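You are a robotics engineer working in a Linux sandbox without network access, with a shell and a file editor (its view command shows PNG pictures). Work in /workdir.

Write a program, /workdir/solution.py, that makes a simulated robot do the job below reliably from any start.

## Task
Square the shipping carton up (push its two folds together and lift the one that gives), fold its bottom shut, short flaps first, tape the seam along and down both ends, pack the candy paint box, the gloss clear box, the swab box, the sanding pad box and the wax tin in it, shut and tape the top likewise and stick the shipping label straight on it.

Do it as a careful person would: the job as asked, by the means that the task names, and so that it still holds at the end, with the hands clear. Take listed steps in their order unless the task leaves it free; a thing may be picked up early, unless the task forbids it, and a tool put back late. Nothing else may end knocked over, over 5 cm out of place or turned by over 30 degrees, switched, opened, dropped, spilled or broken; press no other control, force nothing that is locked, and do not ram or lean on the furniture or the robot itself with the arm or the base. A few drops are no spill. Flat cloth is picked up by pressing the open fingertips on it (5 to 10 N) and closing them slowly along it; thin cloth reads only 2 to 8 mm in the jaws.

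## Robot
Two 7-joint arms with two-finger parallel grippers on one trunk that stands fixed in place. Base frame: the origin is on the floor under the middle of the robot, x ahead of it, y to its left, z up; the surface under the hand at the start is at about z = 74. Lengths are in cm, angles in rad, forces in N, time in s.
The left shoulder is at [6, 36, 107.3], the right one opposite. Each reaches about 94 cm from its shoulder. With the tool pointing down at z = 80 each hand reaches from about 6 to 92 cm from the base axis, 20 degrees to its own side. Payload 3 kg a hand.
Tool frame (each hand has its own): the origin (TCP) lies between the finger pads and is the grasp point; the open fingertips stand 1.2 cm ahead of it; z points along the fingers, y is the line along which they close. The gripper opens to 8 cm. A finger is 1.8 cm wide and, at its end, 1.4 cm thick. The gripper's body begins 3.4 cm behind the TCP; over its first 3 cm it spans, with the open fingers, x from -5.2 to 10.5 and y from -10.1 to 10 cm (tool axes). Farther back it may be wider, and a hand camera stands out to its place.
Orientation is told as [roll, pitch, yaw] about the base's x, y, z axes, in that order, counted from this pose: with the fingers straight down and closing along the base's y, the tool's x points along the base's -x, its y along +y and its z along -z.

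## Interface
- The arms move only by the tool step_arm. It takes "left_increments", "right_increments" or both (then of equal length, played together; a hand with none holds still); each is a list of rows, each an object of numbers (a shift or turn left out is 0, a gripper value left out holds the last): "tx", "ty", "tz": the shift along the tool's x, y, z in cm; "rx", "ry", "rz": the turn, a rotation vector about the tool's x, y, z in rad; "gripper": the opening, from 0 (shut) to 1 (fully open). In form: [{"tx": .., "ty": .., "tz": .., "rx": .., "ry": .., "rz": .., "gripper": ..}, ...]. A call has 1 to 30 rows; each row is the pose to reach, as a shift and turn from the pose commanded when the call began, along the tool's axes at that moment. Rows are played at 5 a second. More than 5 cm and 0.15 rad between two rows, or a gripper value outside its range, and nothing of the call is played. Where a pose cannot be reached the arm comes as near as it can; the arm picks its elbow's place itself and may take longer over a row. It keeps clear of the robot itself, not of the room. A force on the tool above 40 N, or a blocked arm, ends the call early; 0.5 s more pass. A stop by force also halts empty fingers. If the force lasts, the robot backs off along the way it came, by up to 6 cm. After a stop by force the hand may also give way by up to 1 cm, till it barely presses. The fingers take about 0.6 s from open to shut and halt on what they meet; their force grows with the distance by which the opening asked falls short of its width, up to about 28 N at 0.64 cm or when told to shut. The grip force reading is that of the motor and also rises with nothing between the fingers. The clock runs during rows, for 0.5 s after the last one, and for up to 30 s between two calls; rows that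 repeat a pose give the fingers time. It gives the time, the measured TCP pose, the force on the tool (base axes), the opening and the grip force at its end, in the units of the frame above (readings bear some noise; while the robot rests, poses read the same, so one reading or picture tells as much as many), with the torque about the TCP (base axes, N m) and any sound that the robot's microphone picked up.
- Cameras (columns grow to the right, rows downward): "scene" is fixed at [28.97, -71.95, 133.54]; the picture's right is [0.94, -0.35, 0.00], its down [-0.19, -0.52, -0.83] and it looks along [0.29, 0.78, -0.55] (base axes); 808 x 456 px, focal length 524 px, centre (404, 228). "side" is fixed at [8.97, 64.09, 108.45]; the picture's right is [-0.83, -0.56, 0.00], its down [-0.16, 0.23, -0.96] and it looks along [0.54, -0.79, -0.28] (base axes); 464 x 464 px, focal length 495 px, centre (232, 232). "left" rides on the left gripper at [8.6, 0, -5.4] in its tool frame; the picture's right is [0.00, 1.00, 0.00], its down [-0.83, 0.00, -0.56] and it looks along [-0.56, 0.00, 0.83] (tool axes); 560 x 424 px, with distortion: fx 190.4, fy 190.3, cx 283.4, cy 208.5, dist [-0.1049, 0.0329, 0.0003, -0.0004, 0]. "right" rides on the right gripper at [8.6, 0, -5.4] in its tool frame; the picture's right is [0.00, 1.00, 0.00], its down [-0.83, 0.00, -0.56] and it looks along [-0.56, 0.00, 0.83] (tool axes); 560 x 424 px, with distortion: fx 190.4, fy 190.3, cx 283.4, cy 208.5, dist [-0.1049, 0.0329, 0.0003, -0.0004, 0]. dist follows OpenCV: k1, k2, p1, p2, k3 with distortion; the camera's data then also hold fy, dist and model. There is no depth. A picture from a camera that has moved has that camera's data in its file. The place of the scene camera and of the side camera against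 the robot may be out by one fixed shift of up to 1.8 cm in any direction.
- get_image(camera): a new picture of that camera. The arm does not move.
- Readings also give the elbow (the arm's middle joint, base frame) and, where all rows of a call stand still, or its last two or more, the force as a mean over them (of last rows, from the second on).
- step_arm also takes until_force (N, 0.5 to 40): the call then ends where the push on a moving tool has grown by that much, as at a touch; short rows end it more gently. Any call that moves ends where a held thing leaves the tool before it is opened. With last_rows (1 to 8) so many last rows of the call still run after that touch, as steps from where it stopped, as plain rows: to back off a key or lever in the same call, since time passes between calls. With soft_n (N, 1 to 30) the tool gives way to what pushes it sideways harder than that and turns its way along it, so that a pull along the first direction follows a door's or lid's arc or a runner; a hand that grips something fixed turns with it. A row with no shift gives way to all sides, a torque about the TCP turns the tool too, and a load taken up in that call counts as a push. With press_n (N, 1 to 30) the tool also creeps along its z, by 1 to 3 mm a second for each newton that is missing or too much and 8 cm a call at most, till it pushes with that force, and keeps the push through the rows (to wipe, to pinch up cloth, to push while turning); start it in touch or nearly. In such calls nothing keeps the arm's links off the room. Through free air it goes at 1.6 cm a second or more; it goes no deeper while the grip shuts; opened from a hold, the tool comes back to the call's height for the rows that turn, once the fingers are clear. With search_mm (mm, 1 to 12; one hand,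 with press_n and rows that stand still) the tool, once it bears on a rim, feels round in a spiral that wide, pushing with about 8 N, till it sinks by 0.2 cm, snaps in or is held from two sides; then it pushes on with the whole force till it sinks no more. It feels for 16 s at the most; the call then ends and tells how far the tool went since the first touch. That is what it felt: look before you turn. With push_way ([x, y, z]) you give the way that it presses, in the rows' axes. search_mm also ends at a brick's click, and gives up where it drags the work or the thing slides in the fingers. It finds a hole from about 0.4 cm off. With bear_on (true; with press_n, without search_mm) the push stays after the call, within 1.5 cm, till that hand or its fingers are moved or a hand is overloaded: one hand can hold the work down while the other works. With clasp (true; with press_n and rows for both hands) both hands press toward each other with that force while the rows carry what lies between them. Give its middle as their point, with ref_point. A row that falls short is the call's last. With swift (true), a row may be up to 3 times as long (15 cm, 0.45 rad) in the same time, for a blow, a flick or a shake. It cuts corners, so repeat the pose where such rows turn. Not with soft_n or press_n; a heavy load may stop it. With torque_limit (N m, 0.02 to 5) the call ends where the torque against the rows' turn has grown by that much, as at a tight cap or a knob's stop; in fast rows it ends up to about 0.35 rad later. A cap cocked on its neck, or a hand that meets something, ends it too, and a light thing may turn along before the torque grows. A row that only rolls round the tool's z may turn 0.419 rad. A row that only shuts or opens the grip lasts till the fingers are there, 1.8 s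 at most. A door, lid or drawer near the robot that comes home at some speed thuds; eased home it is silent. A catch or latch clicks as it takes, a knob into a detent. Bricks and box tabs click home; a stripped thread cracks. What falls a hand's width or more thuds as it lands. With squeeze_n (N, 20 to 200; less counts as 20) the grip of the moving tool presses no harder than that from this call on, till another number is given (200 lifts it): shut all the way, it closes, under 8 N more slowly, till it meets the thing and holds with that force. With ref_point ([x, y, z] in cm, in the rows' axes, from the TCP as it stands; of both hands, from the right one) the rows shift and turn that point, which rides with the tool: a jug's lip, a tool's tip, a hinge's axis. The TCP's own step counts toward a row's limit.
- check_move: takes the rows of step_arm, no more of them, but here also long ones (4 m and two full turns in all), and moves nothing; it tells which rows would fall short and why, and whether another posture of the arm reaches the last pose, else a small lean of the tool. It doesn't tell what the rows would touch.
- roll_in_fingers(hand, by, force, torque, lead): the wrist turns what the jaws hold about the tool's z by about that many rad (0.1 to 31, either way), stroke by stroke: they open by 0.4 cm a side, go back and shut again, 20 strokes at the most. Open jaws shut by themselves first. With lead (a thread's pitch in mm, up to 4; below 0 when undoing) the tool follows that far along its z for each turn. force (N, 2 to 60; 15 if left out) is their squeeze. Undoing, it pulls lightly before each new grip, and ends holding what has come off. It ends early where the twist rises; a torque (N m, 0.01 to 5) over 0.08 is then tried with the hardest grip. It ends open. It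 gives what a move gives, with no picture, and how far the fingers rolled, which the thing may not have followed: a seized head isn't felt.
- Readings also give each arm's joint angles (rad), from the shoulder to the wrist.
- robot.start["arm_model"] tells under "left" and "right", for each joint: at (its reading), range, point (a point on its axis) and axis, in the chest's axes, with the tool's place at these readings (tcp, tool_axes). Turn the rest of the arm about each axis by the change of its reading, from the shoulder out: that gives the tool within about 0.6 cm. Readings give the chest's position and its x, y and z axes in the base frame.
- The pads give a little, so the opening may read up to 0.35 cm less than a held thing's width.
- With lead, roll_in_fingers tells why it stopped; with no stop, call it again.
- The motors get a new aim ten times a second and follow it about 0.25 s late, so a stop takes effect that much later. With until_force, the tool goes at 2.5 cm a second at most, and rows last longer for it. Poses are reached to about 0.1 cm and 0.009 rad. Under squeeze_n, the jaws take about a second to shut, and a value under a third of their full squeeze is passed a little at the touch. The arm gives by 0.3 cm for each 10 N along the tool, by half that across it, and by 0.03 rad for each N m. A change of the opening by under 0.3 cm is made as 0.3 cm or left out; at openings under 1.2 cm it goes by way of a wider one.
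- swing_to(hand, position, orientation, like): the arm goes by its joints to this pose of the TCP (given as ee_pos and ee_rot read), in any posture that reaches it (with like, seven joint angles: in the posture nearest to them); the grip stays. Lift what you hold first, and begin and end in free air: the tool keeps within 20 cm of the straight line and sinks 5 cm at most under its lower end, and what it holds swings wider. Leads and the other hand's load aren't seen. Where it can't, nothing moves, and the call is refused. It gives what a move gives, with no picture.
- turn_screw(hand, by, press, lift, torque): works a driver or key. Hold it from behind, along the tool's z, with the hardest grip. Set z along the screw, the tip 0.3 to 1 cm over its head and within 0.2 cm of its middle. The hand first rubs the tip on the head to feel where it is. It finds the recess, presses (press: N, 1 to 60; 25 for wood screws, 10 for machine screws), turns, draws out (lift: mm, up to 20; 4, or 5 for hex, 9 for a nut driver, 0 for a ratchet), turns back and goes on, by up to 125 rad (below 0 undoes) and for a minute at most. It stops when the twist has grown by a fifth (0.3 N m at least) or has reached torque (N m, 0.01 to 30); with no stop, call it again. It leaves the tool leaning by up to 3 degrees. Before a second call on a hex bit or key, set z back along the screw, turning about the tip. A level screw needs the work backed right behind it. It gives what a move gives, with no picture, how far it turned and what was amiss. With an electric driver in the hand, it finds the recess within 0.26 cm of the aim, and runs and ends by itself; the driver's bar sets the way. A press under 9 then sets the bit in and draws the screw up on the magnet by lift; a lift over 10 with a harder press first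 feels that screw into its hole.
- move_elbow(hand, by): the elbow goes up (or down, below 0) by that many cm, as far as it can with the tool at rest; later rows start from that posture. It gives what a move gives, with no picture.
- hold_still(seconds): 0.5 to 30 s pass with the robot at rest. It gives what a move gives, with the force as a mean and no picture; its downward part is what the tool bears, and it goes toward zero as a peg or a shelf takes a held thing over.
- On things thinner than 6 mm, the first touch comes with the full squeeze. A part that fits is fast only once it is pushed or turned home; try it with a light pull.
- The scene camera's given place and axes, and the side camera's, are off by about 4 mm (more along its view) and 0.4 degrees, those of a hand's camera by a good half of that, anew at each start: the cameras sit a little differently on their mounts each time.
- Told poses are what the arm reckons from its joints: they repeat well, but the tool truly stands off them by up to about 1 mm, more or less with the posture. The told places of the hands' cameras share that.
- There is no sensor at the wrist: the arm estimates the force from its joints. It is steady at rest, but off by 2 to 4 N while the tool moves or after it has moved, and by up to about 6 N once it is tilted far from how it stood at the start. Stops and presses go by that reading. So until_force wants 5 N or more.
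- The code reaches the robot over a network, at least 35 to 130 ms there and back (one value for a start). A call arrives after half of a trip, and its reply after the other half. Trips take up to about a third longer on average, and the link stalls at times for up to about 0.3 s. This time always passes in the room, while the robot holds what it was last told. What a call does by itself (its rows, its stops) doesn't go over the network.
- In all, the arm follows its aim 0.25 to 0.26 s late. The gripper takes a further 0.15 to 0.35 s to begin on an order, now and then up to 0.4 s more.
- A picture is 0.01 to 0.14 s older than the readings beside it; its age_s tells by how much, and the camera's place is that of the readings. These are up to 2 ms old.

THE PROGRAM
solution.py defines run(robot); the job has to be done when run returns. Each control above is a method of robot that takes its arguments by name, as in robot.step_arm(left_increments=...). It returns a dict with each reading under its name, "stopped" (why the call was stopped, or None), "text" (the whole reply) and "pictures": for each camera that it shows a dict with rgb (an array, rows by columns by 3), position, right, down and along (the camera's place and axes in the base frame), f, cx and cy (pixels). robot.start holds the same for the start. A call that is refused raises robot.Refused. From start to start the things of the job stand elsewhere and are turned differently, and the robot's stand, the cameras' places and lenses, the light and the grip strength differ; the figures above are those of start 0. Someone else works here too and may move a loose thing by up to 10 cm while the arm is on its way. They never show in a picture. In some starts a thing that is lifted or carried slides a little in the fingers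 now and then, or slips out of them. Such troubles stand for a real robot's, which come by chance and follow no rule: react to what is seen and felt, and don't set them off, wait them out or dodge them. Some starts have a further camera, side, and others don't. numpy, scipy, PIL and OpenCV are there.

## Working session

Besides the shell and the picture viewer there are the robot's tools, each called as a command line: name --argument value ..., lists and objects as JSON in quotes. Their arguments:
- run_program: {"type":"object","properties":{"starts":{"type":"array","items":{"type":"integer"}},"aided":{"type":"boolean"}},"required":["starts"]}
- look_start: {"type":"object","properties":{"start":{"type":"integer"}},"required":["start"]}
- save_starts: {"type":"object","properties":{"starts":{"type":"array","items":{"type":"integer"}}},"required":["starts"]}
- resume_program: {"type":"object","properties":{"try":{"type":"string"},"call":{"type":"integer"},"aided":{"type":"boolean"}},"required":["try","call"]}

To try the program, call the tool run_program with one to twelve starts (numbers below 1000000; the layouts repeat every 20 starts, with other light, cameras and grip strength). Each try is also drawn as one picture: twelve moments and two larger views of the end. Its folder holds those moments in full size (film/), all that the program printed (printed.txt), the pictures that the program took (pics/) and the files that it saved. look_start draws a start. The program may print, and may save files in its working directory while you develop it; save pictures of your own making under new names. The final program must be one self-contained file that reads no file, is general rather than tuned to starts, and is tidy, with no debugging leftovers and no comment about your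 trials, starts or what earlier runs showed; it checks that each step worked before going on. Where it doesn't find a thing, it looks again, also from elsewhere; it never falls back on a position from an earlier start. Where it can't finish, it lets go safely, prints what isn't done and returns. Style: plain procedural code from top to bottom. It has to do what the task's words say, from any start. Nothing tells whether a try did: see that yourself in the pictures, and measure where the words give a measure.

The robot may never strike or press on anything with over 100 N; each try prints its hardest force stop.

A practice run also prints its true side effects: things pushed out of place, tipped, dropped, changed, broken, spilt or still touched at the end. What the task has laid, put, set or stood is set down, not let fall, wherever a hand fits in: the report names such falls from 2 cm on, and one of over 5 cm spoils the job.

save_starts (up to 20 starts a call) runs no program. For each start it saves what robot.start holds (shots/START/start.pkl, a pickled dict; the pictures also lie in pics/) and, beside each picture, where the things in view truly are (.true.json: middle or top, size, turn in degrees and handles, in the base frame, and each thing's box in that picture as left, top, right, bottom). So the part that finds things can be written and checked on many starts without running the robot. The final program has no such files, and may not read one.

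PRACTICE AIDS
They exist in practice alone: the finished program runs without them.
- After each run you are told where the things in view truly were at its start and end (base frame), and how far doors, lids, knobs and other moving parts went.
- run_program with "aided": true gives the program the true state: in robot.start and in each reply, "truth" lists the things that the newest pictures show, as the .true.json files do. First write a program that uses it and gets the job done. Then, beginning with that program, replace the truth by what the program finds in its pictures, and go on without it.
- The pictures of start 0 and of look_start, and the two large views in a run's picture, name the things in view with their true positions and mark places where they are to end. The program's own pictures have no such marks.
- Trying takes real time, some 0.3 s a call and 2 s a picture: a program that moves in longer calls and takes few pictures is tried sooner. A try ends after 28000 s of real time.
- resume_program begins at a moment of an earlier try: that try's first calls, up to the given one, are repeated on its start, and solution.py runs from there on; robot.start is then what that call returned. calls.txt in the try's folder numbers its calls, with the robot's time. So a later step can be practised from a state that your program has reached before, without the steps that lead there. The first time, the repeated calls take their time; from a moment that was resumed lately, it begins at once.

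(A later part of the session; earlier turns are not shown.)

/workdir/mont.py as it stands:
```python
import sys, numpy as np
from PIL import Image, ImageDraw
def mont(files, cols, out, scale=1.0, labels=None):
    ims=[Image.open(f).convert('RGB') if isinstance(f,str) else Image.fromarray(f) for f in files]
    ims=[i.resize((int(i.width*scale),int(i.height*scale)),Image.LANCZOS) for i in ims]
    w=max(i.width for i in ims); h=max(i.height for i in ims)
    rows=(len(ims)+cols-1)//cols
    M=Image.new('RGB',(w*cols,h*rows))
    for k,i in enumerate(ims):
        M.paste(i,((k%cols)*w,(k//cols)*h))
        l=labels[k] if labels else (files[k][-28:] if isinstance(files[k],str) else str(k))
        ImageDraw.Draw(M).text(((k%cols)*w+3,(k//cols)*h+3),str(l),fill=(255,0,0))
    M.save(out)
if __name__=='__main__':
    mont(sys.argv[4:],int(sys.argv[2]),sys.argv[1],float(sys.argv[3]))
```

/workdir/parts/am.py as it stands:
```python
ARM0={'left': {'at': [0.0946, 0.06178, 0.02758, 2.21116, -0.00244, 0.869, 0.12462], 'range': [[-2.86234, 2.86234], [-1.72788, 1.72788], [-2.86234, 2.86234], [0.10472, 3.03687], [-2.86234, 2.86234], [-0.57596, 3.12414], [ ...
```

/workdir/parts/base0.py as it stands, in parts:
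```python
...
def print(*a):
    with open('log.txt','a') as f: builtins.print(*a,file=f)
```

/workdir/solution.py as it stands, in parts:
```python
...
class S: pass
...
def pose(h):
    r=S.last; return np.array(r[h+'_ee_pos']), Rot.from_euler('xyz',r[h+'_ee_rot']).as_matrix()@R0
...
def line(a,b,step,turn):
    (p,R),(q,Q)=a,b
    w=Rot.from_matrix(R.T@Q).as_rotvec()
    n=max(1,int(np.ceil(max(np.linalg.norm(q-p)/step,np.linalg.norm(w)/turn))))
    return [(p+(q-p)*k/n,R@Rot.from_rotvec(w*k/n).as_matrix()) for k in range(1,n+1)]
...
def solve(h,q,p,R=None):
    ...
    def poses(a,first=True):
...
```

View /workdir/tmp/m1.png

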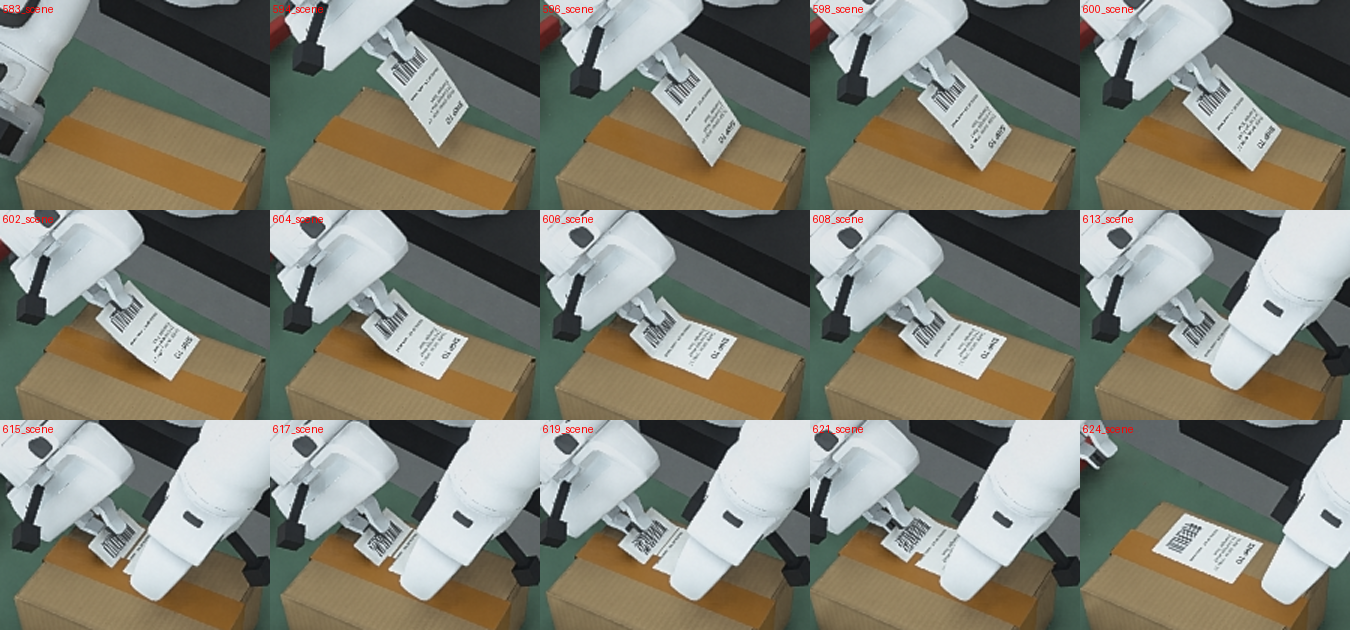

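```bash
cd /workdir; cat > tmp/lay2.py <<'EOF'
import json,glob,numpy as np,cv2
def load(s):
    T={}
    for f in glob.glob(f'shots/{s}/pics/*.true.json'):
        j=json.load(open(f)); j=j if isinstance(j,list) else j.get('things',j)
        for t in j: T[t['name']]=t
    return T
def rect(c,L,W,yaw):
    a=np.radians(yaw); e=np.array([np.cos(a),np.sin(a)]); n=np.array([-e[1],e[0]])
    return np.array([c[:2]+i*e*L/2+j*n*W/2 for i,j in ((1,1),(1,-1),(-1,-1),(-1,1))])
ims=[]
for s in range(14):
    T=load(s); im=np.full((330,400,3),255,np.uint8)
    def px(p): return np.round(np.stack([200-(p[...,1]+12)*4,330-(p[...,0]-22)*4.0],-1)).astype(np.int32)
    out=[]
    for n,t in T.items():
        if 'flap' in n or 'wall' in n or 'inside' in n or 'size' not in t: continue
        c=np.array(t['centre']); 
        if n=='shipping carton':
            a=np.radians(t['yaw']); e=np.array([np.cos(a),np.sin(a)]); cc=c[:2]+e*8.5; cv2.polylines(im,[px(rect(cc,41,27.3,t['yaw']))],True,(150,90,0),1); cv2.polylines(im,[px(rect(cc,41,10.1,t['yaw']))],True,(150,90,0),1)
            out.append(f"carton {cc.round(1)} {t['yaw']}")
        else:
            cv2.polylines(im,[px(rect(c,t['size'][0],t['size'][1],t.get('yaw',0)))],True,(0,0,0),1)
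            if n in('goods board','red tape gun','shipping label'): out.append(f"{n[:5]} {c[:2]} {t['yaw']}")
    cv2.putText(im,str(s),(5,15),0,.5,(255,0,0),1); ims.append(im); print(s,*sorted(out))
from mont import mont
mont(ims,5,'tmp/m1.png')
EOF
./py tmp/lay2.py; python3 -c "
from PIL import Image
a=Image.open('/workdir/tmp/m1.png'); a.resize((a.width*3//4,a.height*3//4),Image.LANCZOS).save('/workdir/tmp/m1.png')"
```

```text
0 carton [ 49.7 -14.6] -113.0 goods [51.  19.5] -90.0 shipp [ 68.5 -29.9] -95.0
1 carton [ 43.8 -17.1] -90.0 goods [51.7 19.2] -91.0 red t [ 50.5 -44.4] -1.0 shipp [ 71.4 -27. ] -104.0
2 carton [ 44.4 -17.5] -97.0 goods [51.  19.7] -101.0 shipp [ 69.  -29.8] -84.0
3 carton [ 46.2 -19.6] -90.0 goods [48.3 19. ] -83.0 shipp [ 67.9 -29.1] -97.0
4 carton [ 47.5 -16.7] -78.0 goods [48.8 19.6] -104.0 red t [ 48.9 -44.9] 6.0 shipp [ 69.7 -26.8] -96.0
5 carton [ 47.9 -12.1] -87.0 goods [51.7 19.6] -90.0 shipp [ 69.6 -28.5] -98.0
6 carton [ 46.2 -16.2] -93.0 goods [50.7 18.5] -87.0 shipp [ 68.8 -28.1] -102.0
7 carton [ 49.6 -19.4] -78.0 goods [47.6 19.1] -87.0 red t [ 50.7 -47.5] -2.0 shipp [ 68.6 -29.7] -75.0
8 carton [ 43.1 -15.7] -95.0 red t [ 50.  -45.2] 11.0 shipp [ 71.5 -27.8] -78.0
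9 carton [ 44.5 -13. ] -88.0 goods [47.8 19.3] -88.0 red t [ 50.5 -44.7] 4.0 shipp [ 69.8 -27.3] -103.0
10 carton [ 43.9 -16. ] -96.0 goods [50.1 18.9] -97.0 red t [ 51. -46.] -6.0 shipp [ 66.9 -27.2] -95.0
11 carton [ 43.8 -16.3] -100.0 goods [49.3 19.1] -82.0 shipp [ 68.3 -27.9] -104.0
12 carton [ 46.4 -17.8] -91.0 goods [48.2 20. ] -88.0 red t [ 50.1 -45.5] 4.0 shipp [ 68.6 -28.7] -83.0
13 carton [ 48.1 -15. ] -90.0 shipp [ 69. -28.] -90.0
```

View /workdir/tmp/m1.png

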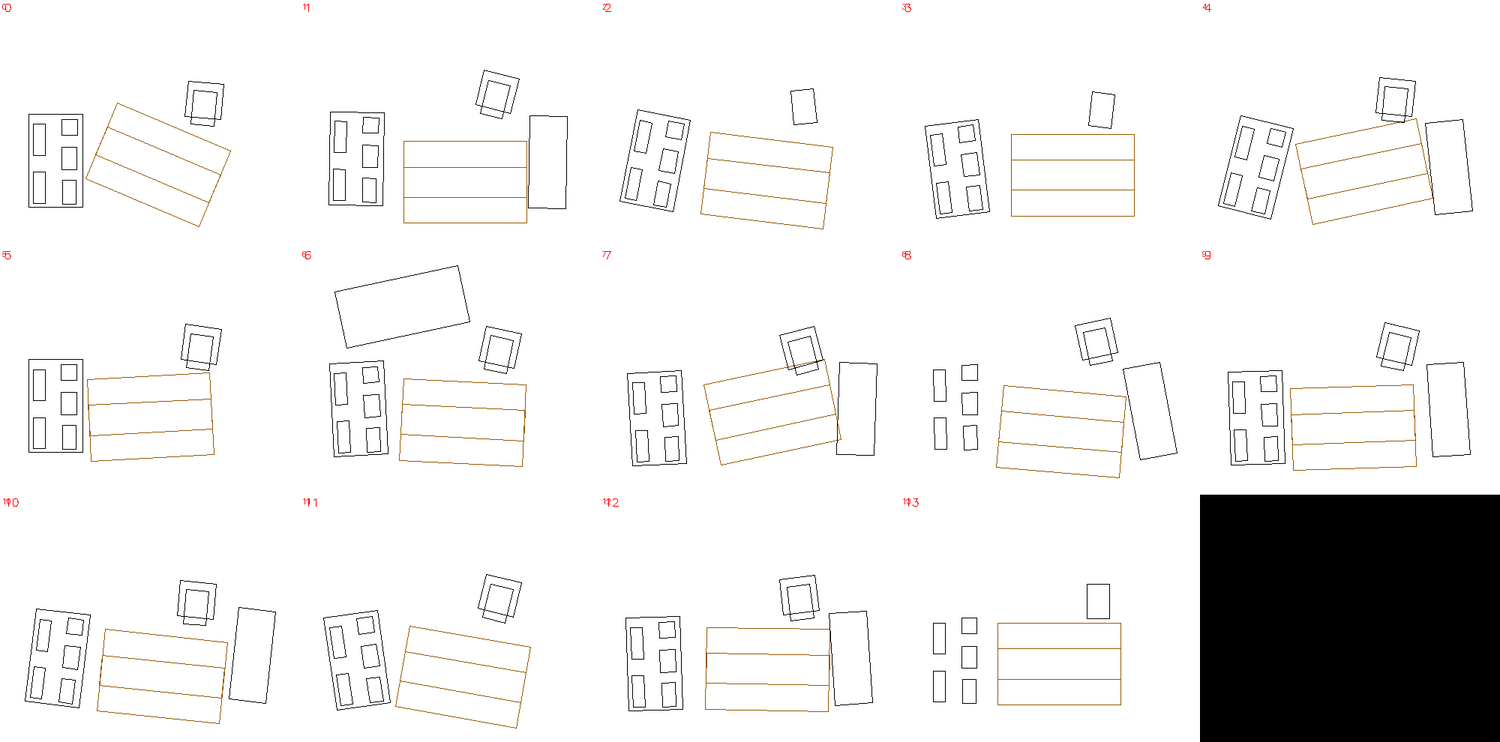

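```bash
mkdir -p /workdir/fin; cd /workdir; cat > fin/a_head.py <<'EOF'
"""Set up a shipping carton, pack it, tape it shut and label it, with two arms.

Lengths are in cm and angles in degrees. A pose is (position, axes), the axes being the columns of a matrix.
A carton's frame has the columns across (away from the robot), along (the seam, to the left) and up.
"""
from types import SimpleNamespace

import cv2
import numpy as np
from scipy.spatial.transform import Rotation

X, Y, Z = np.eye(3)
HANDS = ('left', 'right')
TABLE = 74.0
TIP = 1.2                    # fingertips ahead of the TCP
FINGER = 0.9                 # half the width of a finger

LONG, SHORT, WALL, FLAP, CARD = 24.0, 17.0, 10.1, 8.6, 0.35
HINGE_LONG, HINGE_SHORT = 12.15, 8.65    # from the carton's middle to the middle planes of its walls
TOP_INVERTED, TOP_UPRIGHT = 92.9, 84.5   # the shut flaps, with the carton on its open flaps and on its bottom

# Where there is room for both hands: for the flat carton, and for folding, packing and taping.
FLAT_SPOT = np.array([44.5, -15.0, TABLE])
STATION, STATION_YAW = np.array([51.0, -10.0, TABLE]), 10.0

# Arm postures (joint angles) from which the moves that follow stay within the joints' ranges.
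POSTURES = {
    'left down': [0.09, 0.06, 0.03, 2.21, 0.0, 0.87, 0.12],
    'right down': [0.2, -0.02, 0.13, 2.07, 0.0, 1.1, 0.32],
    'left clasp': [0.49, 0.2, 0.08, 2.32, 1.76, 0.88, 0.68],
    'right clasp': [0.03, 0.06, -0.39, 2.44, 1.05, 1.45, 0.59],
    'left on flaps': [0.47, -0.03, 0.2, 2.18, 0.38, 0.7, -0.89],
    'left over gun': [0.06, 0.61, 0.59, 1.63, 0.0, 1.32, -2.35],
    'right at gun': [-2.08, 0.62, 1.4, 2.68, -2.1, 0.15, -1.92],
    'right taping high': [-1.9, 1.0, 1.4, 2.45, -1.9, -0.1, 1.3],
    'right taping low': [-1.74, 1.31, 1.18, 2.37, -2.36, -0.05, 1.56],
    'right at label': [-0.56, 0.08, 0.71, 2.51, -2.75, 0.4, 1.25],
    'right labelling': [-1.37, 1.3, 1.51, 2.53, -0.7, 0.7, -2.64],
}

state = SimpleNamespace()


class Trouble(Exception):
    """A step that did not work."""


EOF
cat > fin/b_move.py <<'EOF'
# ---------------------------------------------------------------- geometry

def sin(degrees):
    return np.sin(np.radians(degrees))


def cos(degrees):
    return np.cos(np.radians(degrees))


def unit(vector):
    return np.asarray(vector, float) / np.linalg.norm(vector)


def rot(axis, degrees):
    return Rotation.from_rotvec(unit(axis) * np.radians(degrees)).as_matrix()


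def axes(z, x):
    """Tool axes with the fingers along z and the camera towards x."""
    z = unit(z)
    x = unit(x - z * (x @ z))
    return np.column_stack([x, np.cross(z, x), z])


DOWN = axes(-Z, -X)


def at_height(point, z):
    return np.array([point[0], point[1], z])


def shifted(pose, by):
    return pose[0] + by, pose[1]


def tip_at(point, turn, edge=0):
    """The pose that puts the fingertips (edge: -1 or 1 for their edges along the tool's x) at a point."""
    return point - turn @ [edge * FINGER, 0, TIP], turn


def between(start, end, share):
    twist = Rotation.from_matrix(start[1].T @ end[1]).as_rotvec()
    return start[0] + (end[0] - start[0]) * share, start[1] @ Rotation.from_rotvec(twist * share).as_matrix()


def apart(one, other):
    """The distance (cm) and the turn (rad) between two poses."""
    return np.linalg.norm(other[0] - one[0]), Rotation.from_matrix(one[1].T @ other[1]).magnitude()


# ---------------------------------------------------------------- moving the arms

def measured(hand):
    turn = Rotation.from_euler('xyz', state.last[hand + '_ee_rot']).as_matrix()
    return np.array(state.last[hand + '_ee_pos']), turn @ DOWN


def force(hand):
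    return np.array(state.last[hand + '_wrist_force'])


def opening(hand):
    return state.last[hand + '_gripper_width']


def take_reply(reply):
    state.last = reply
    state.heard += ' '.join(line for line in reply['text'].split('\n') if line.startswith('heard'))


def rows_through(waypoints, step, turn):
    """Fill a list of {hand: pose} with poses in between, so that no row is longer than step and turn."""
    rows, now = [], dict(state.aim)
    for goal in waypoints:
        gaps = [apart(now[hand], pose) for hand, pose in goal.items()]
        count = max(1, int(np.ceil(max(max(far / step, twist / turn) for far, twist in gaps) - 1e-6)))
        rows += [{hand: between(now[hand], pose, k / count) for hand, pose in goal.items()}
                 for k in range(1, count + 1)]
        now.update(goal)
    return rows


def follow(waypoints, grip=None, step=4.0, turn=0.14, may_stop=False, **options):
    """Move one hand or both through waypoints, with the fingers opened to grip (cm). True if they got there."""
    rows = rows_through(waypoints, step, turn)
    for first in range(0, len(rows), 30):
        part, increments = rows[first:first + 30], {}
        for hand in part[0]:
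            origin, frame = state.aim[hand]
            increments[hand + '_increments'] = []
            for row in part:
                values = [*frame.T @ (row[hand][0] - origin), *Rotation.from_matrix(frame.T @ row[hand][1]).as_rotvec()]
                increment = dict(zip(('tx', 'ty', 'tz', 'rx', 'ry', 'rz'), map(float, values)))
                if grip is not None:
                    increment['gripper'] = float(min(1.0, grip / 8))
                increments[hand + '_increments'].append(increment)
        take_reply(state.robot.step_arm(**increments, **options))
        state.aim.update(part[-1])
        stop = state.last['stopped'] or ('a pose was out of reach' if 'out of reach' in state.last['text'] else None)
        if stop:
            state.aim.update({hand: measured(hand) for hand in part[0]})
            if may_stop:
                return False
            raise Trouble('a move ended early: ' + stop)
    return True


def move(hand, pose, **options):
    return follow([{hand: pose}], **options)


def shift(hand, by, **options):
    return move(hand, shifted(state.aim[hand], by), **options)


def shift_both(left, right, **options):
    return follow([{'left': shifted(state.aim['left'], left), 'right': shifted(state.aim['right'], right)}], **options)


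def move_exactly(hand, pose, **options):
    """Move through free air, then take out what earlier touches have left between aim and pose."""
    move(hand, pose, **options)
    state.aim[hand] = measured(hand)
    move(hand, pose)


def set_grip(hand, width):
    follow([{hand: state.aim[hand]}] * 7, grip=width, may_stop=True)


def wait(seconds):
    take_reply(state.robot.hold_still(seconds=seconds))


def arm_pose(hand, joints):
    """The tool's pose at these joint angles, and its Jacobian (shifts in units of 30 cm)."""
    model = state.arms[hand]
    turn, offset, points, hinges = np.eye(3), np.zeros(3), [], []
    for point, axis, angle in zip(np.array(model['point']), np.array(model['axis']), joints - model['at']):
        points.append(turn @ point + offset)
        hinges.append(turn @ axis)
        joint = rot(axis, np.degrees(angle))
        offset, turn = offset + turn @ (point - joint @ point), turn @ joint
    tcp = turn @ model['tcp'] + offset
    jacobian = np.vstack([np.cross(hinges, tcp - np.array(points)).T / 30, np.transpose(hinges)])
    tool = Rotation.from_matrix(turn @ np.transpose(model['tool_axes'])).as_matrix()
    return (tcp + state.last['chest position'], tool), jacobian


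def joints_for(hand, joints, position, turn=None):
    """Joint angles near the given ones that bring the tool to a position and, if given, to these axes."""
    low, high = np.transpose(state.arms[hand]['range'])
    joints = np.array(joints, float)
    for _ in range(40):
        (tcp, tool), jacobian = arm_pose(hand, joints)
        error = (position - tcp) / 30
        if turn is not None:
            error = np.r_[error, Rotation.from_matrix(turn @ tool.T).as_rotvec()]
        jacobian = jacobian[:len(error)]
        change = jacobian.T @ np.linalg.solve(jacobian @ jacobian.T + 2e-3 * np.eye(len(error)), error)
        largest = np.abs(change).max()
        joints = np.clip(joints + change * min(1, 0.3 / (largest + 1e-9)), low + 0.08, high - 0.08)
        if largest < 1e-3:
            break
    return joints


def swing(hand, pose, joints):
    orientation = Rotation.from_matrix(pose[1] @ DOWN.T).as_euler('xyz')
    take_reply(state.robot.swing_to(hand=hand, position=pose[0].tolist(), orientation=orientation.tolist(),
                                    like=joints.tolist()))
    state.aim[hand] = measured(hand)
    if state.last['stopped']:
        raise Trouble('a swing ended early: ' + state.last['stopped'])


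def travel(hand, pose, posture, rise=0.0, roll=0.0):
    """Go by the joints to a pose in a named posture (its last joint turned on by roll), on an arc rise high."""
    start, origin = np.array(state.last[hand + '_joint angles']), measured(hand)[0]
    end = joints_for(hand, np.array(POSTURES[f'{hand} {posture}']) + np.radians(roll) * np.eye(7)[6], *pose)
    hops = max(1, int(np.ceil(np.abs(end - start).max() / 0.8)))
    for share in np.arange(1, hops) / hops:
        place = origin + (pose[0] - origin) * share + Z * rise * sin(180 * share)
        joints = joints_for(hand, start + (end - start) * share, place)
        swing(hand, arm_pose(hand, joints)[0], joints)
    swing(hand, pose, end)


EOF
cat > fin/d_square.py <<'EOF'
# ---------------------------------------------------------------- squaring the carton up

def slide_flat(middle, yaw):
    """Press the fingertips of both hands on the flat carton and slide it to where its folds can be reached."""
    def hands(place, turn, height):
        frame = rot(Z, turn)
        return {hand: tip_at(place + frame @ [-2.0, along, height], frame @ axes(-Z, Y))
                for hand, along in (('left', 14.0), ('right', -10.0))}

    follow([hands(middle, yaw, 12)], grip=4.4)
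    follow([hands(middle, yaw, 2.2)], step=2.5)
    height = 1.2
    while True:
        follow([hands(middle, yaw, height)], step=0.3)
        if min(force(hand)[2] for hand in HANDS) > 5 or height < 0.4:
            break
        height -= 0.15
    LOG('slide', height, force('left'), force('right'))
    follow([hands(middle + (FLAT_SPOT - middle) * share, yaw * (1 - share), height)
            for share in np.linspace(0, 1, 6)], step=0.7, turn=0.04)
    shift_both(Z * 8, Z * 8)


def tube(corner, angle, lean):
    """The lying carton, opened by angle and leaning on its lower right corner: that corner, its left fold
    and the direction up the short walls."""
    return corner, corner + LONG * (Y * cos(lean) + Z * sin(lean)), Z * sin(angle - lean) - Y * cos(angle - lean)


def leaning(hand, tilt):
    """A hand that closes along x, leaning away from the carton by tilt."""
    return rot(X, -tilt if hand == 'left' else tilt) @ axes(-Z, Y)


def prise_open(middle):
    """Push the folds together, lift the right one, and crease the walls so far that they stay half open."""
    start = middle + [0, LONG / 2 - SHORT / 2 + SHORT / 2 - LONG / 2 + 20.5 - LONG, CARD]
    heel = rot(Y, -5)

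    def hands(angle, squeeze, slid=0.0):
        tilt = max(0.0, (angle - 38) / 1.55)
        lean = 0.55 * tilt
        corner, left_fold, up = tube(start - Y * slid, angle, lean)
        out = np.cross(X, up)
        left = left_fold - out * CARD * sin(angle) * (1 - tilt / 42) * 0 + Y * CARD * sin(angle) * (1 - tilt / 42) - Z * 0.15
        right = corner + up * SHORT + out * CARD
        return {'left': tip_at(left - Y * squeeze, leaning('left', tilt), -1),
                'right': tip_at(right + Y * squeeze - Z * 0.2, leaning('right', lean) @ rot(X, -5), 1)}

    follow([{hand: shifted(pose, Z * 6) for hand, pose in hands(2, -0.7).items()}], grip=4.4)
    follow([hands(2, -0.7)], step=1.5)
    squeeze = 0.2
    for _ in range(10):
        follow([hands(2, squeeze)], step=0.3)
        push = (force('left')[1] - force('right')[1]) / 2
        if push > 27:
            break
        squeeze += min(0.3, (29.5 - push) * 0.02)
    LOG('pinch', push, squeeze, WALLS())
    for angles in (np.linspace(2, 10, 9), np.linspace(10, 50, 15), np.linspace(50, 100, 15)):
        follow([hands(angle, np.interp(angle, [6, 20, 40], [squeeze, 0.3, 0.1]), np.interp(angle, [10, 50], [0, 6]))
                for angle in angles[1:]])
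        LOG('open', angles[-1], WALLS())
    follow([hands(angle, 0.1, 6) for angle in np.linspace(100, 38, 18)[1:]])
    LOG('back', WALLS())
    shift_both(Y, -Y, step=0.5)
    shift_both(Z * 5, -Y * 2)
    LOG('free', WALLS())
    return start - Y * 6


EOF
cat > fin/dev.py <<'EOF'
import builtins
def LOG(*a):
    with open('log.txt','a') as f: builtins.print(*[np.round(x,2).tolist() if isinstance(x,(np.ndarray,float)) else x for x in a],file=f)
def TR(): return {t['name']:t for t in state.last.get('truth',[])}
def SHOT(cam='scene'):
    r=state.robot.get_image(camera=cam); return r['pictures'][cam]
def QQ(h): return np.round(state.last[h+'_joint angles'],2).tolist()
def FF(): return f"L{state.last['left_wrist_force']} R{state.last['right_wrist_force']}"
def WALLS():
    T=TR(); c=T.get('shipping carton',{})
    w=[t['now'] if 'back' not in n else round(180-t['now'],1) for n,t in T.items() if n.endswith('wall')]
    return f"th {w[:1]} c {c.get('centre')} yaw {c.get('yaw')} tilt {c.get('tilt')} {FF()}"
def FLAPS():
    return ' '.join(f"{n[16:].replace(' flap','').replace('bottom','B').replace('top','T').replace('front','f').replace('back','b').replace('left','l').replace('right','r').replace(' ','')}={t['now']}" for n,t in sorted(TR().items()) if 'flap' in n)
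def INIT(robot):
    state.robot,state.last,state.heard=robot,robot.start,''
    state.arms=robot.start.get('arm_model',ARM0); state.aim={h:measured(h) for h in HANDS}
def TRUE_FLAT():
    c=TR()['shipping carton']; return at_height(np.array(c['centre'])+rot(Z,c['yaw'])@X*8.5,TABLE),c['yaw']+90
def TRUE_CARTON():
    T=TR(); W={n.split()[2]:np.array(t['centre']) for n,t in T.items() if n.endswith('wall')}; c=T.get('shipping carton')
    if 'left' in W and 'right' in W:
        d=W['left']-W['right']; d*=np.sign(d[1]); return at_height((W['left']+W['right'])/2,TABLE),np.degrees(np.arctan2(-d[0],d[1]))
    if c and 'back' in W: return at_height((W['back']+c['centre'])/2,TABLE),(c['yaw']+180)%180-90
    return None,None
EOF
cat > mk2.sh <<'EOF'
#!/bin/bash
# dev build: fin parts + dev helpers + test main
cd /workdir; cat fin/[a-y]_*.py parts/am.py fin/dev.py $(for f in "$@"; do echo fin/$f.py; done) > solution.py; python3 -m py_compile solution.py
EOF
chmod +x mk2.sh
cat > logs.sh <<'EOF'
#!/bin/bash
cd /workdir; for d in $(ls -d runs/* | sort -V | tail -${1:-1}); do echo "== $d"; cut -c1-${W:-200} $d/log.txt; grep -v '^$' $d/printed.txt | tail -${P:-4} | cut -c1-300; done
EOF
chmod +x logs.sh; head -c 300 parts/am.py; cat runs/041*/printed.txt | head
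```

```text
ARM0={'left': {'at': [0.0946, 0.06178, 0.02758, 2.21116, -0.00244, 0.869, 0.12462], 'range': [[-2.86234, 2.86234], [-1.72788, 1.72788], [-2.86234, 2.86234], [0.10472, 3.03687], [-2.86234, 2.86234], [-0.57596, 3.12414], [-3.64774, 2.07694]], 'point': [[6.0, 36.0, 0.0], [6.0, 36.0, 0.0], [7.94, 35.82,
```

```bash
cd /workdir; ls; ls fin parts; cat mk2.sh logs.sh; cat fin/a_head.py fin/b_move.py
```

```text
__pycache__
crop.sh
fin
kin.py
last.sh
logs.sh
mk.sh
mk2.sh
mont.py
parts
pics
py
runs
shots
show.sh
solution.py
start0
tmp
vis.py
fin:
a_head.py
b_move.py
d_square.py
dev.py

parts:
am.py
arm.py
base0.py
h2.py
h3.py
sq.py
t1.py
t10.py
t2.py
t3.py
t4.py
t5.py
t6.py
t6head.txt
t7.py
t8.py
t9.py
#!/bin/bash
# dev build: fin parts + dev helpers + test main
cd /workdir; cat fin/[a-y]_*.py parts/am.py fin/dev.py $(for f in "$@"; do echo fin/$f.py; done) > solution.py; python3 -m py_compile solution.py
#!/bin/bash
cd /workdir; for d in $(ls -d runs/* | sort -V | tail -${1:-1}); do echo "== $d"; cut -c1-${W:-200} $d/log.txt; grep -v '^$' $d/printed.txt | tail -${P:-4} | cut -c1-300; done
"""Set up a shipping carton, pack it, tape it shut and label it, with two arms.

Lengths are in cm and angles in degrees. A pose is (position, axes), the axes being the columns of a matrix.
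A carton's frame has the columns across (away from the robot), along (the seam, to the left) and up.
"""
from types import SimpleNamespace

import cv2
import numpy as np
from scipy.spatial.transform import Rotation

X, Y, Z = np.eye(3)
HANDS = ('left', 'right')
TABLE = 74.0
TIP = 1.2                    # fingertips ahead of the TCP
FINGER = 0.9                 # half the width of a finger

LONG, SHORT, WALL, FLAP, CARD = 24.0, 17.0, 10.1, 8.6, 0.35
HINGE_LONG, HINGE_SHORT = 12.15, 8.65    # from the carton's middle to the middle planes of its walls
TOP_INVERTED, TOP_UPRIGHT = 92.9, 84.5   # the shut flaps, with the carton on its open flaps and on its bottom

# Where there is room for both hands: for the flat carton, and for folding, packing and taping.
FLAT_SPOT = np.array([44.5, -15.0, TABLE])
STATION, STATION_YAW = np.array([51.0, -10.0, TABLE]), 10.0

# Arm postures (joint angles) from which the moves that follow stay within the joints' ranges.
POSTURES = {
    'left down': [0.09, 0.06, 0.03, 2.21, 0.0, 0.87, 0.12],
    'right down': [0.2, -0.02, 0.13, 2.07, 0.0, 1.1, 0.32],
    'left clasp': [0.49, 0.2, 0.08, 2.32, 1.76, 0.88, 0.68],
    'right clasp': [0.03, 0.06, -0.39, 2.44, 1.05, 1.45, 0.59],
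    'left on flaps': [0.47, -0.03, 0.2, 2.18, 0.38, 0.7, -0.89],
    'left over gun': [0.06, 0.61, 0.59, 1.63, 0.0, 1.32, -2.35],
    'right at gun': [-2.08, 0.62, 1.4, 2.68, -2.1, 0.15, -1.92],
    'right taping high': [-1.9, 1.0, 1.4, 2.45, -1.9, -0.1, 1.3],
    'right taping low': [-1.74, 1.31, 1.18, 2.37, -2.36, -0.05, 1.56],
    'right at label': [-0.56, 0.08, 0.71, 2.51, -2.75, 0.4, 1.25],
    'right labelling': [-1.37, 1.3, 1.51, 2.53, -0.7, 0.7, -2.64],
}

state = SimpleNamespace()


class Trouble(Exception):
    """A step that did not work."""


# ---------------------------------------------------------------- geometry

def sin(degrees):
    return np.sin(np.radians(degrees))


def cos(degrees):
    return np.cos(np.radians(degrees))


def unit(vector):
    return np.asarray(vector, float) / np.linalg.norm(vector)


def rot(axis, degrees):
    return Rotation.from_rotvec(unit(axis) * np.radians(degrees)).as_matrix()


def axes(z, x):
    """Tool axes with the fingers along z and the camera towards x."""
    z = unit(z)
    x = unit(x - z * (x @ z))
    return np.column_stack([x, np.cross(z, x), z])


DOWN = axes(-Z, -X)


def at_height(point, z):
    return np.array([point[0], point[1], z])


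def shifted(pose, by):
    return pose[0] + by, pose[1]


def tip_at(point, turn, edge=0):
    """The pose that puts the fingertips (edge: -1 or 1 for their edges along the tool's x) at a point."""
    return point - turn @ [edge * FINGER, 0, TIP], turn


def between(start, end, share):
    twist = Rotation.from_matrix(start[1].T @ end[1]).as_rotvec()
    return start[0] + (end[0] - start[0]) * share, start[1] @ Rotation.from_rotvec(twist * share).as_matrix()


def apart(one, other):
    """The distance (cm) and the turn (rad) between two poses."""
    return np.linalg.norm(other[0] - one[0]), Rotation.from_matrix(one[1].T @ other[1]).magnitude()


# ---------------------------------------------------------------- moving the arms

def measured(hand):
    turn = Rotation.from_euler('xyz', state.last[hand + '_ee_rot']).as_matrix()
    return np.array(state.last[hand + '_ee_pos']), turn @ DOWN


def force(hand):
    return np.array(state.last[hand + '_wrist_force'])


def opening(hand):
    return state.last[hand + '_gripper_width']


def take_reply(reply):
    state.last = reply
    state.heard += ' '.join(line for line in reply['text'].split('\n') if line.startswith('heard'))


def rows_through(waypoints, step, turn):
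    """Fill a list of {hand: pose} with poses in between, so that no row is longer than step and turn."""
    rows, now = [], dict(state.aim)
    for goal in waypoints:
        gaps = [apart(now[hand], pose) for hand, pose in goal.items()]
        count = max(1, int(np.ceil(max(max(far / step, twist / turn) for far, twist in gaps) - 1e-6)))
        rows += [{hand: between(now[hand], pose, k / count) for hand, pose in goal.items()}
                 for k in range(1, count + 1)]
        now.update(goal)
    return rows


def follow(waypoints, grip=None, step=4.0, turn=0.14, may_stop=False, **options):
    """Move one hand or both through waypoints, with the fingers opened to grip (cm). True if they got there."""
    rows = rows_through(waypoints, step, turn)
    for first in range(0, len(rows), 30):
        part, increments = rows[first:first + 30], {}
        for hand in part[0]:
            origin, frame = state.aim[hand]
            increments[hand + '_increments'] = []
            for row in part:
                values = [*frame.T @ (row[hand][0] - origin), *Rotation.from_matrix(frame.T @ row[hand][1]).as_rotvec()]
                increment = dict(zip(('tx', 'ty', 'tz', 'rx', 'ry', 'rz'), map(float, values)))
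                if grip is not None:
                    increment['gripper'] = float(min(1.0, grip / 8))
                increments[hand + '_increments'].append(increment)
        take_reply(state.robot.step_arm(**increments, **options))
        state.aim.update(part[-1])
        stop = state.last['stopped'] or ('a pose was out of reach' if 'out of reach' in state.last['text'] else None)
        if stop:
            state.aim.update({hand: measured(hand) for hand in part[0]})
            if may_stop:
                return False
            raise Trouble('a move ended early: ' + stop)
    return True


def move(hand, pose, **options):
    return follow([{hand: pose}], **options)


def shift(hand, by, **options):
    return move(hand, shifted(state.aim[hand], by), **options)


def shift_both(left, right, **options):
    return follow([{'left': shifted(state.aim['left'], left), 'right': shifted(state.aim['right'], right)}], **options)


def move_exactly(hand, pose, **options):
    """Move through free air, then take out what earlier touches have left between aim and pose."""
    move(hand, pose, **options)
    state.aim[hand] = measured(hand)
    move(hand, pose)


def set_grip(hand, width):
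    follow([{hand: state.aim[hand]}] * 7, grip=width, may_stop=True)


def wait(seconds):
    take_reply(state.robot.hold_still(seconds=seconds))


def arm_pose(hand, joints):
    """The tool's pose at these joint angles, and its Jacobian (shifts in units of 30 cm)."""
    model = state.arms[hand]
    turn, offset, points, hinges = np.eye(3), np.zeros(3), [], []
    for point, axis, angle in zip(np.array(model['point']), np.array(model['axis']), joints - model['at']):
        points.append(turn @ point + offset)
        hinges.append(turn @ axis)
        joint = rot(axis, np.degrees(angle))
        offset, turn = offset + turn @ (point - joint @ point), turn @ joint
    tcp = turn @ model['tcp'] + offset
    jacobian = np.vstack([np.cross(hinges, tcp - np.array(points)).T / 30, np.transpose(hinges)])
    tool = Rotation.from_matrix(turn @ np.transpose(model['tool_axes'])).as_matrix()
    return (tcp + state.last['chest position'], tool), jacobian


def joints_for(hand, joints, position, turn=None):
    """Joint angles near the given ones that bring the tool to a position and, if given, to these axes."""
    low, high = np.transpose(state.arms[hand]['range'])
    joints = np.array(joints, float)
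    for _ in range(40):
        (tcp, tool), jacobian = arm_pose(hand, joints)
        error = (position - tcp) / 30
        if turn is not None:
            error = np.r_[error, Rotation.from_matrix(turn @ tool.T).as_rotvec()]
        jacobian = jacobian[:len(error)]
        change = jacobian.T @ np.linalg.solve(jacobian @ jacobian.T + 2e-3 * np.eye(len(error)), error)
        largest = np.abs(change).max()
        joints = np.clip(joints + change * min(1, 0.3 / (largest + 1e-9)), low + 0.08, high - 0.08)
        if largest < 1e-3:
            break
    return joints


def swing(hand, pose, joints):
    orientation = Rotation.from_matrix(pose[1] @ DOWN.T).as_euler('xyz')
    take_reply(state.robot.swing_to(hand=hand, position=pose[0].tolist(), orientation=orientation.tolist(),
                                    like=joints.tolist()))
    state.aim[hand] = measured(hand)
    if state.last['stopped']:
        raise Trouble('a swing ended early: ' + state.last['stopped'])


def travel(hand, pose, posture, rise=0.0, roll=0.0):
    """Go by the joints to a pose in a named posture (its last joint turned on by roll), on an arc rise high."""
    start, origin = np.array(state.last[hand + '_joint angles']), measured(hand)[0]
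    end = joints_for(hand, np.array(POSTURES[f'{hand} {posture}']) + np.radians(roll) * np.eye(7)[6], *pose)
    hops = max(1, int(np.ceil(np.abs(end - start).max() / 0.8)))
    for share in np.arange(1, hops) / hops:
        place = origin + (pose[0] - origin) * share + Z * rise * sin(180 * share)
        joints = joints_for(hand, start + (end - start) * share, place)
        swing(hand, arm_pose(hand, joints)[0], joints)
    swing(hand, pose, end)
```

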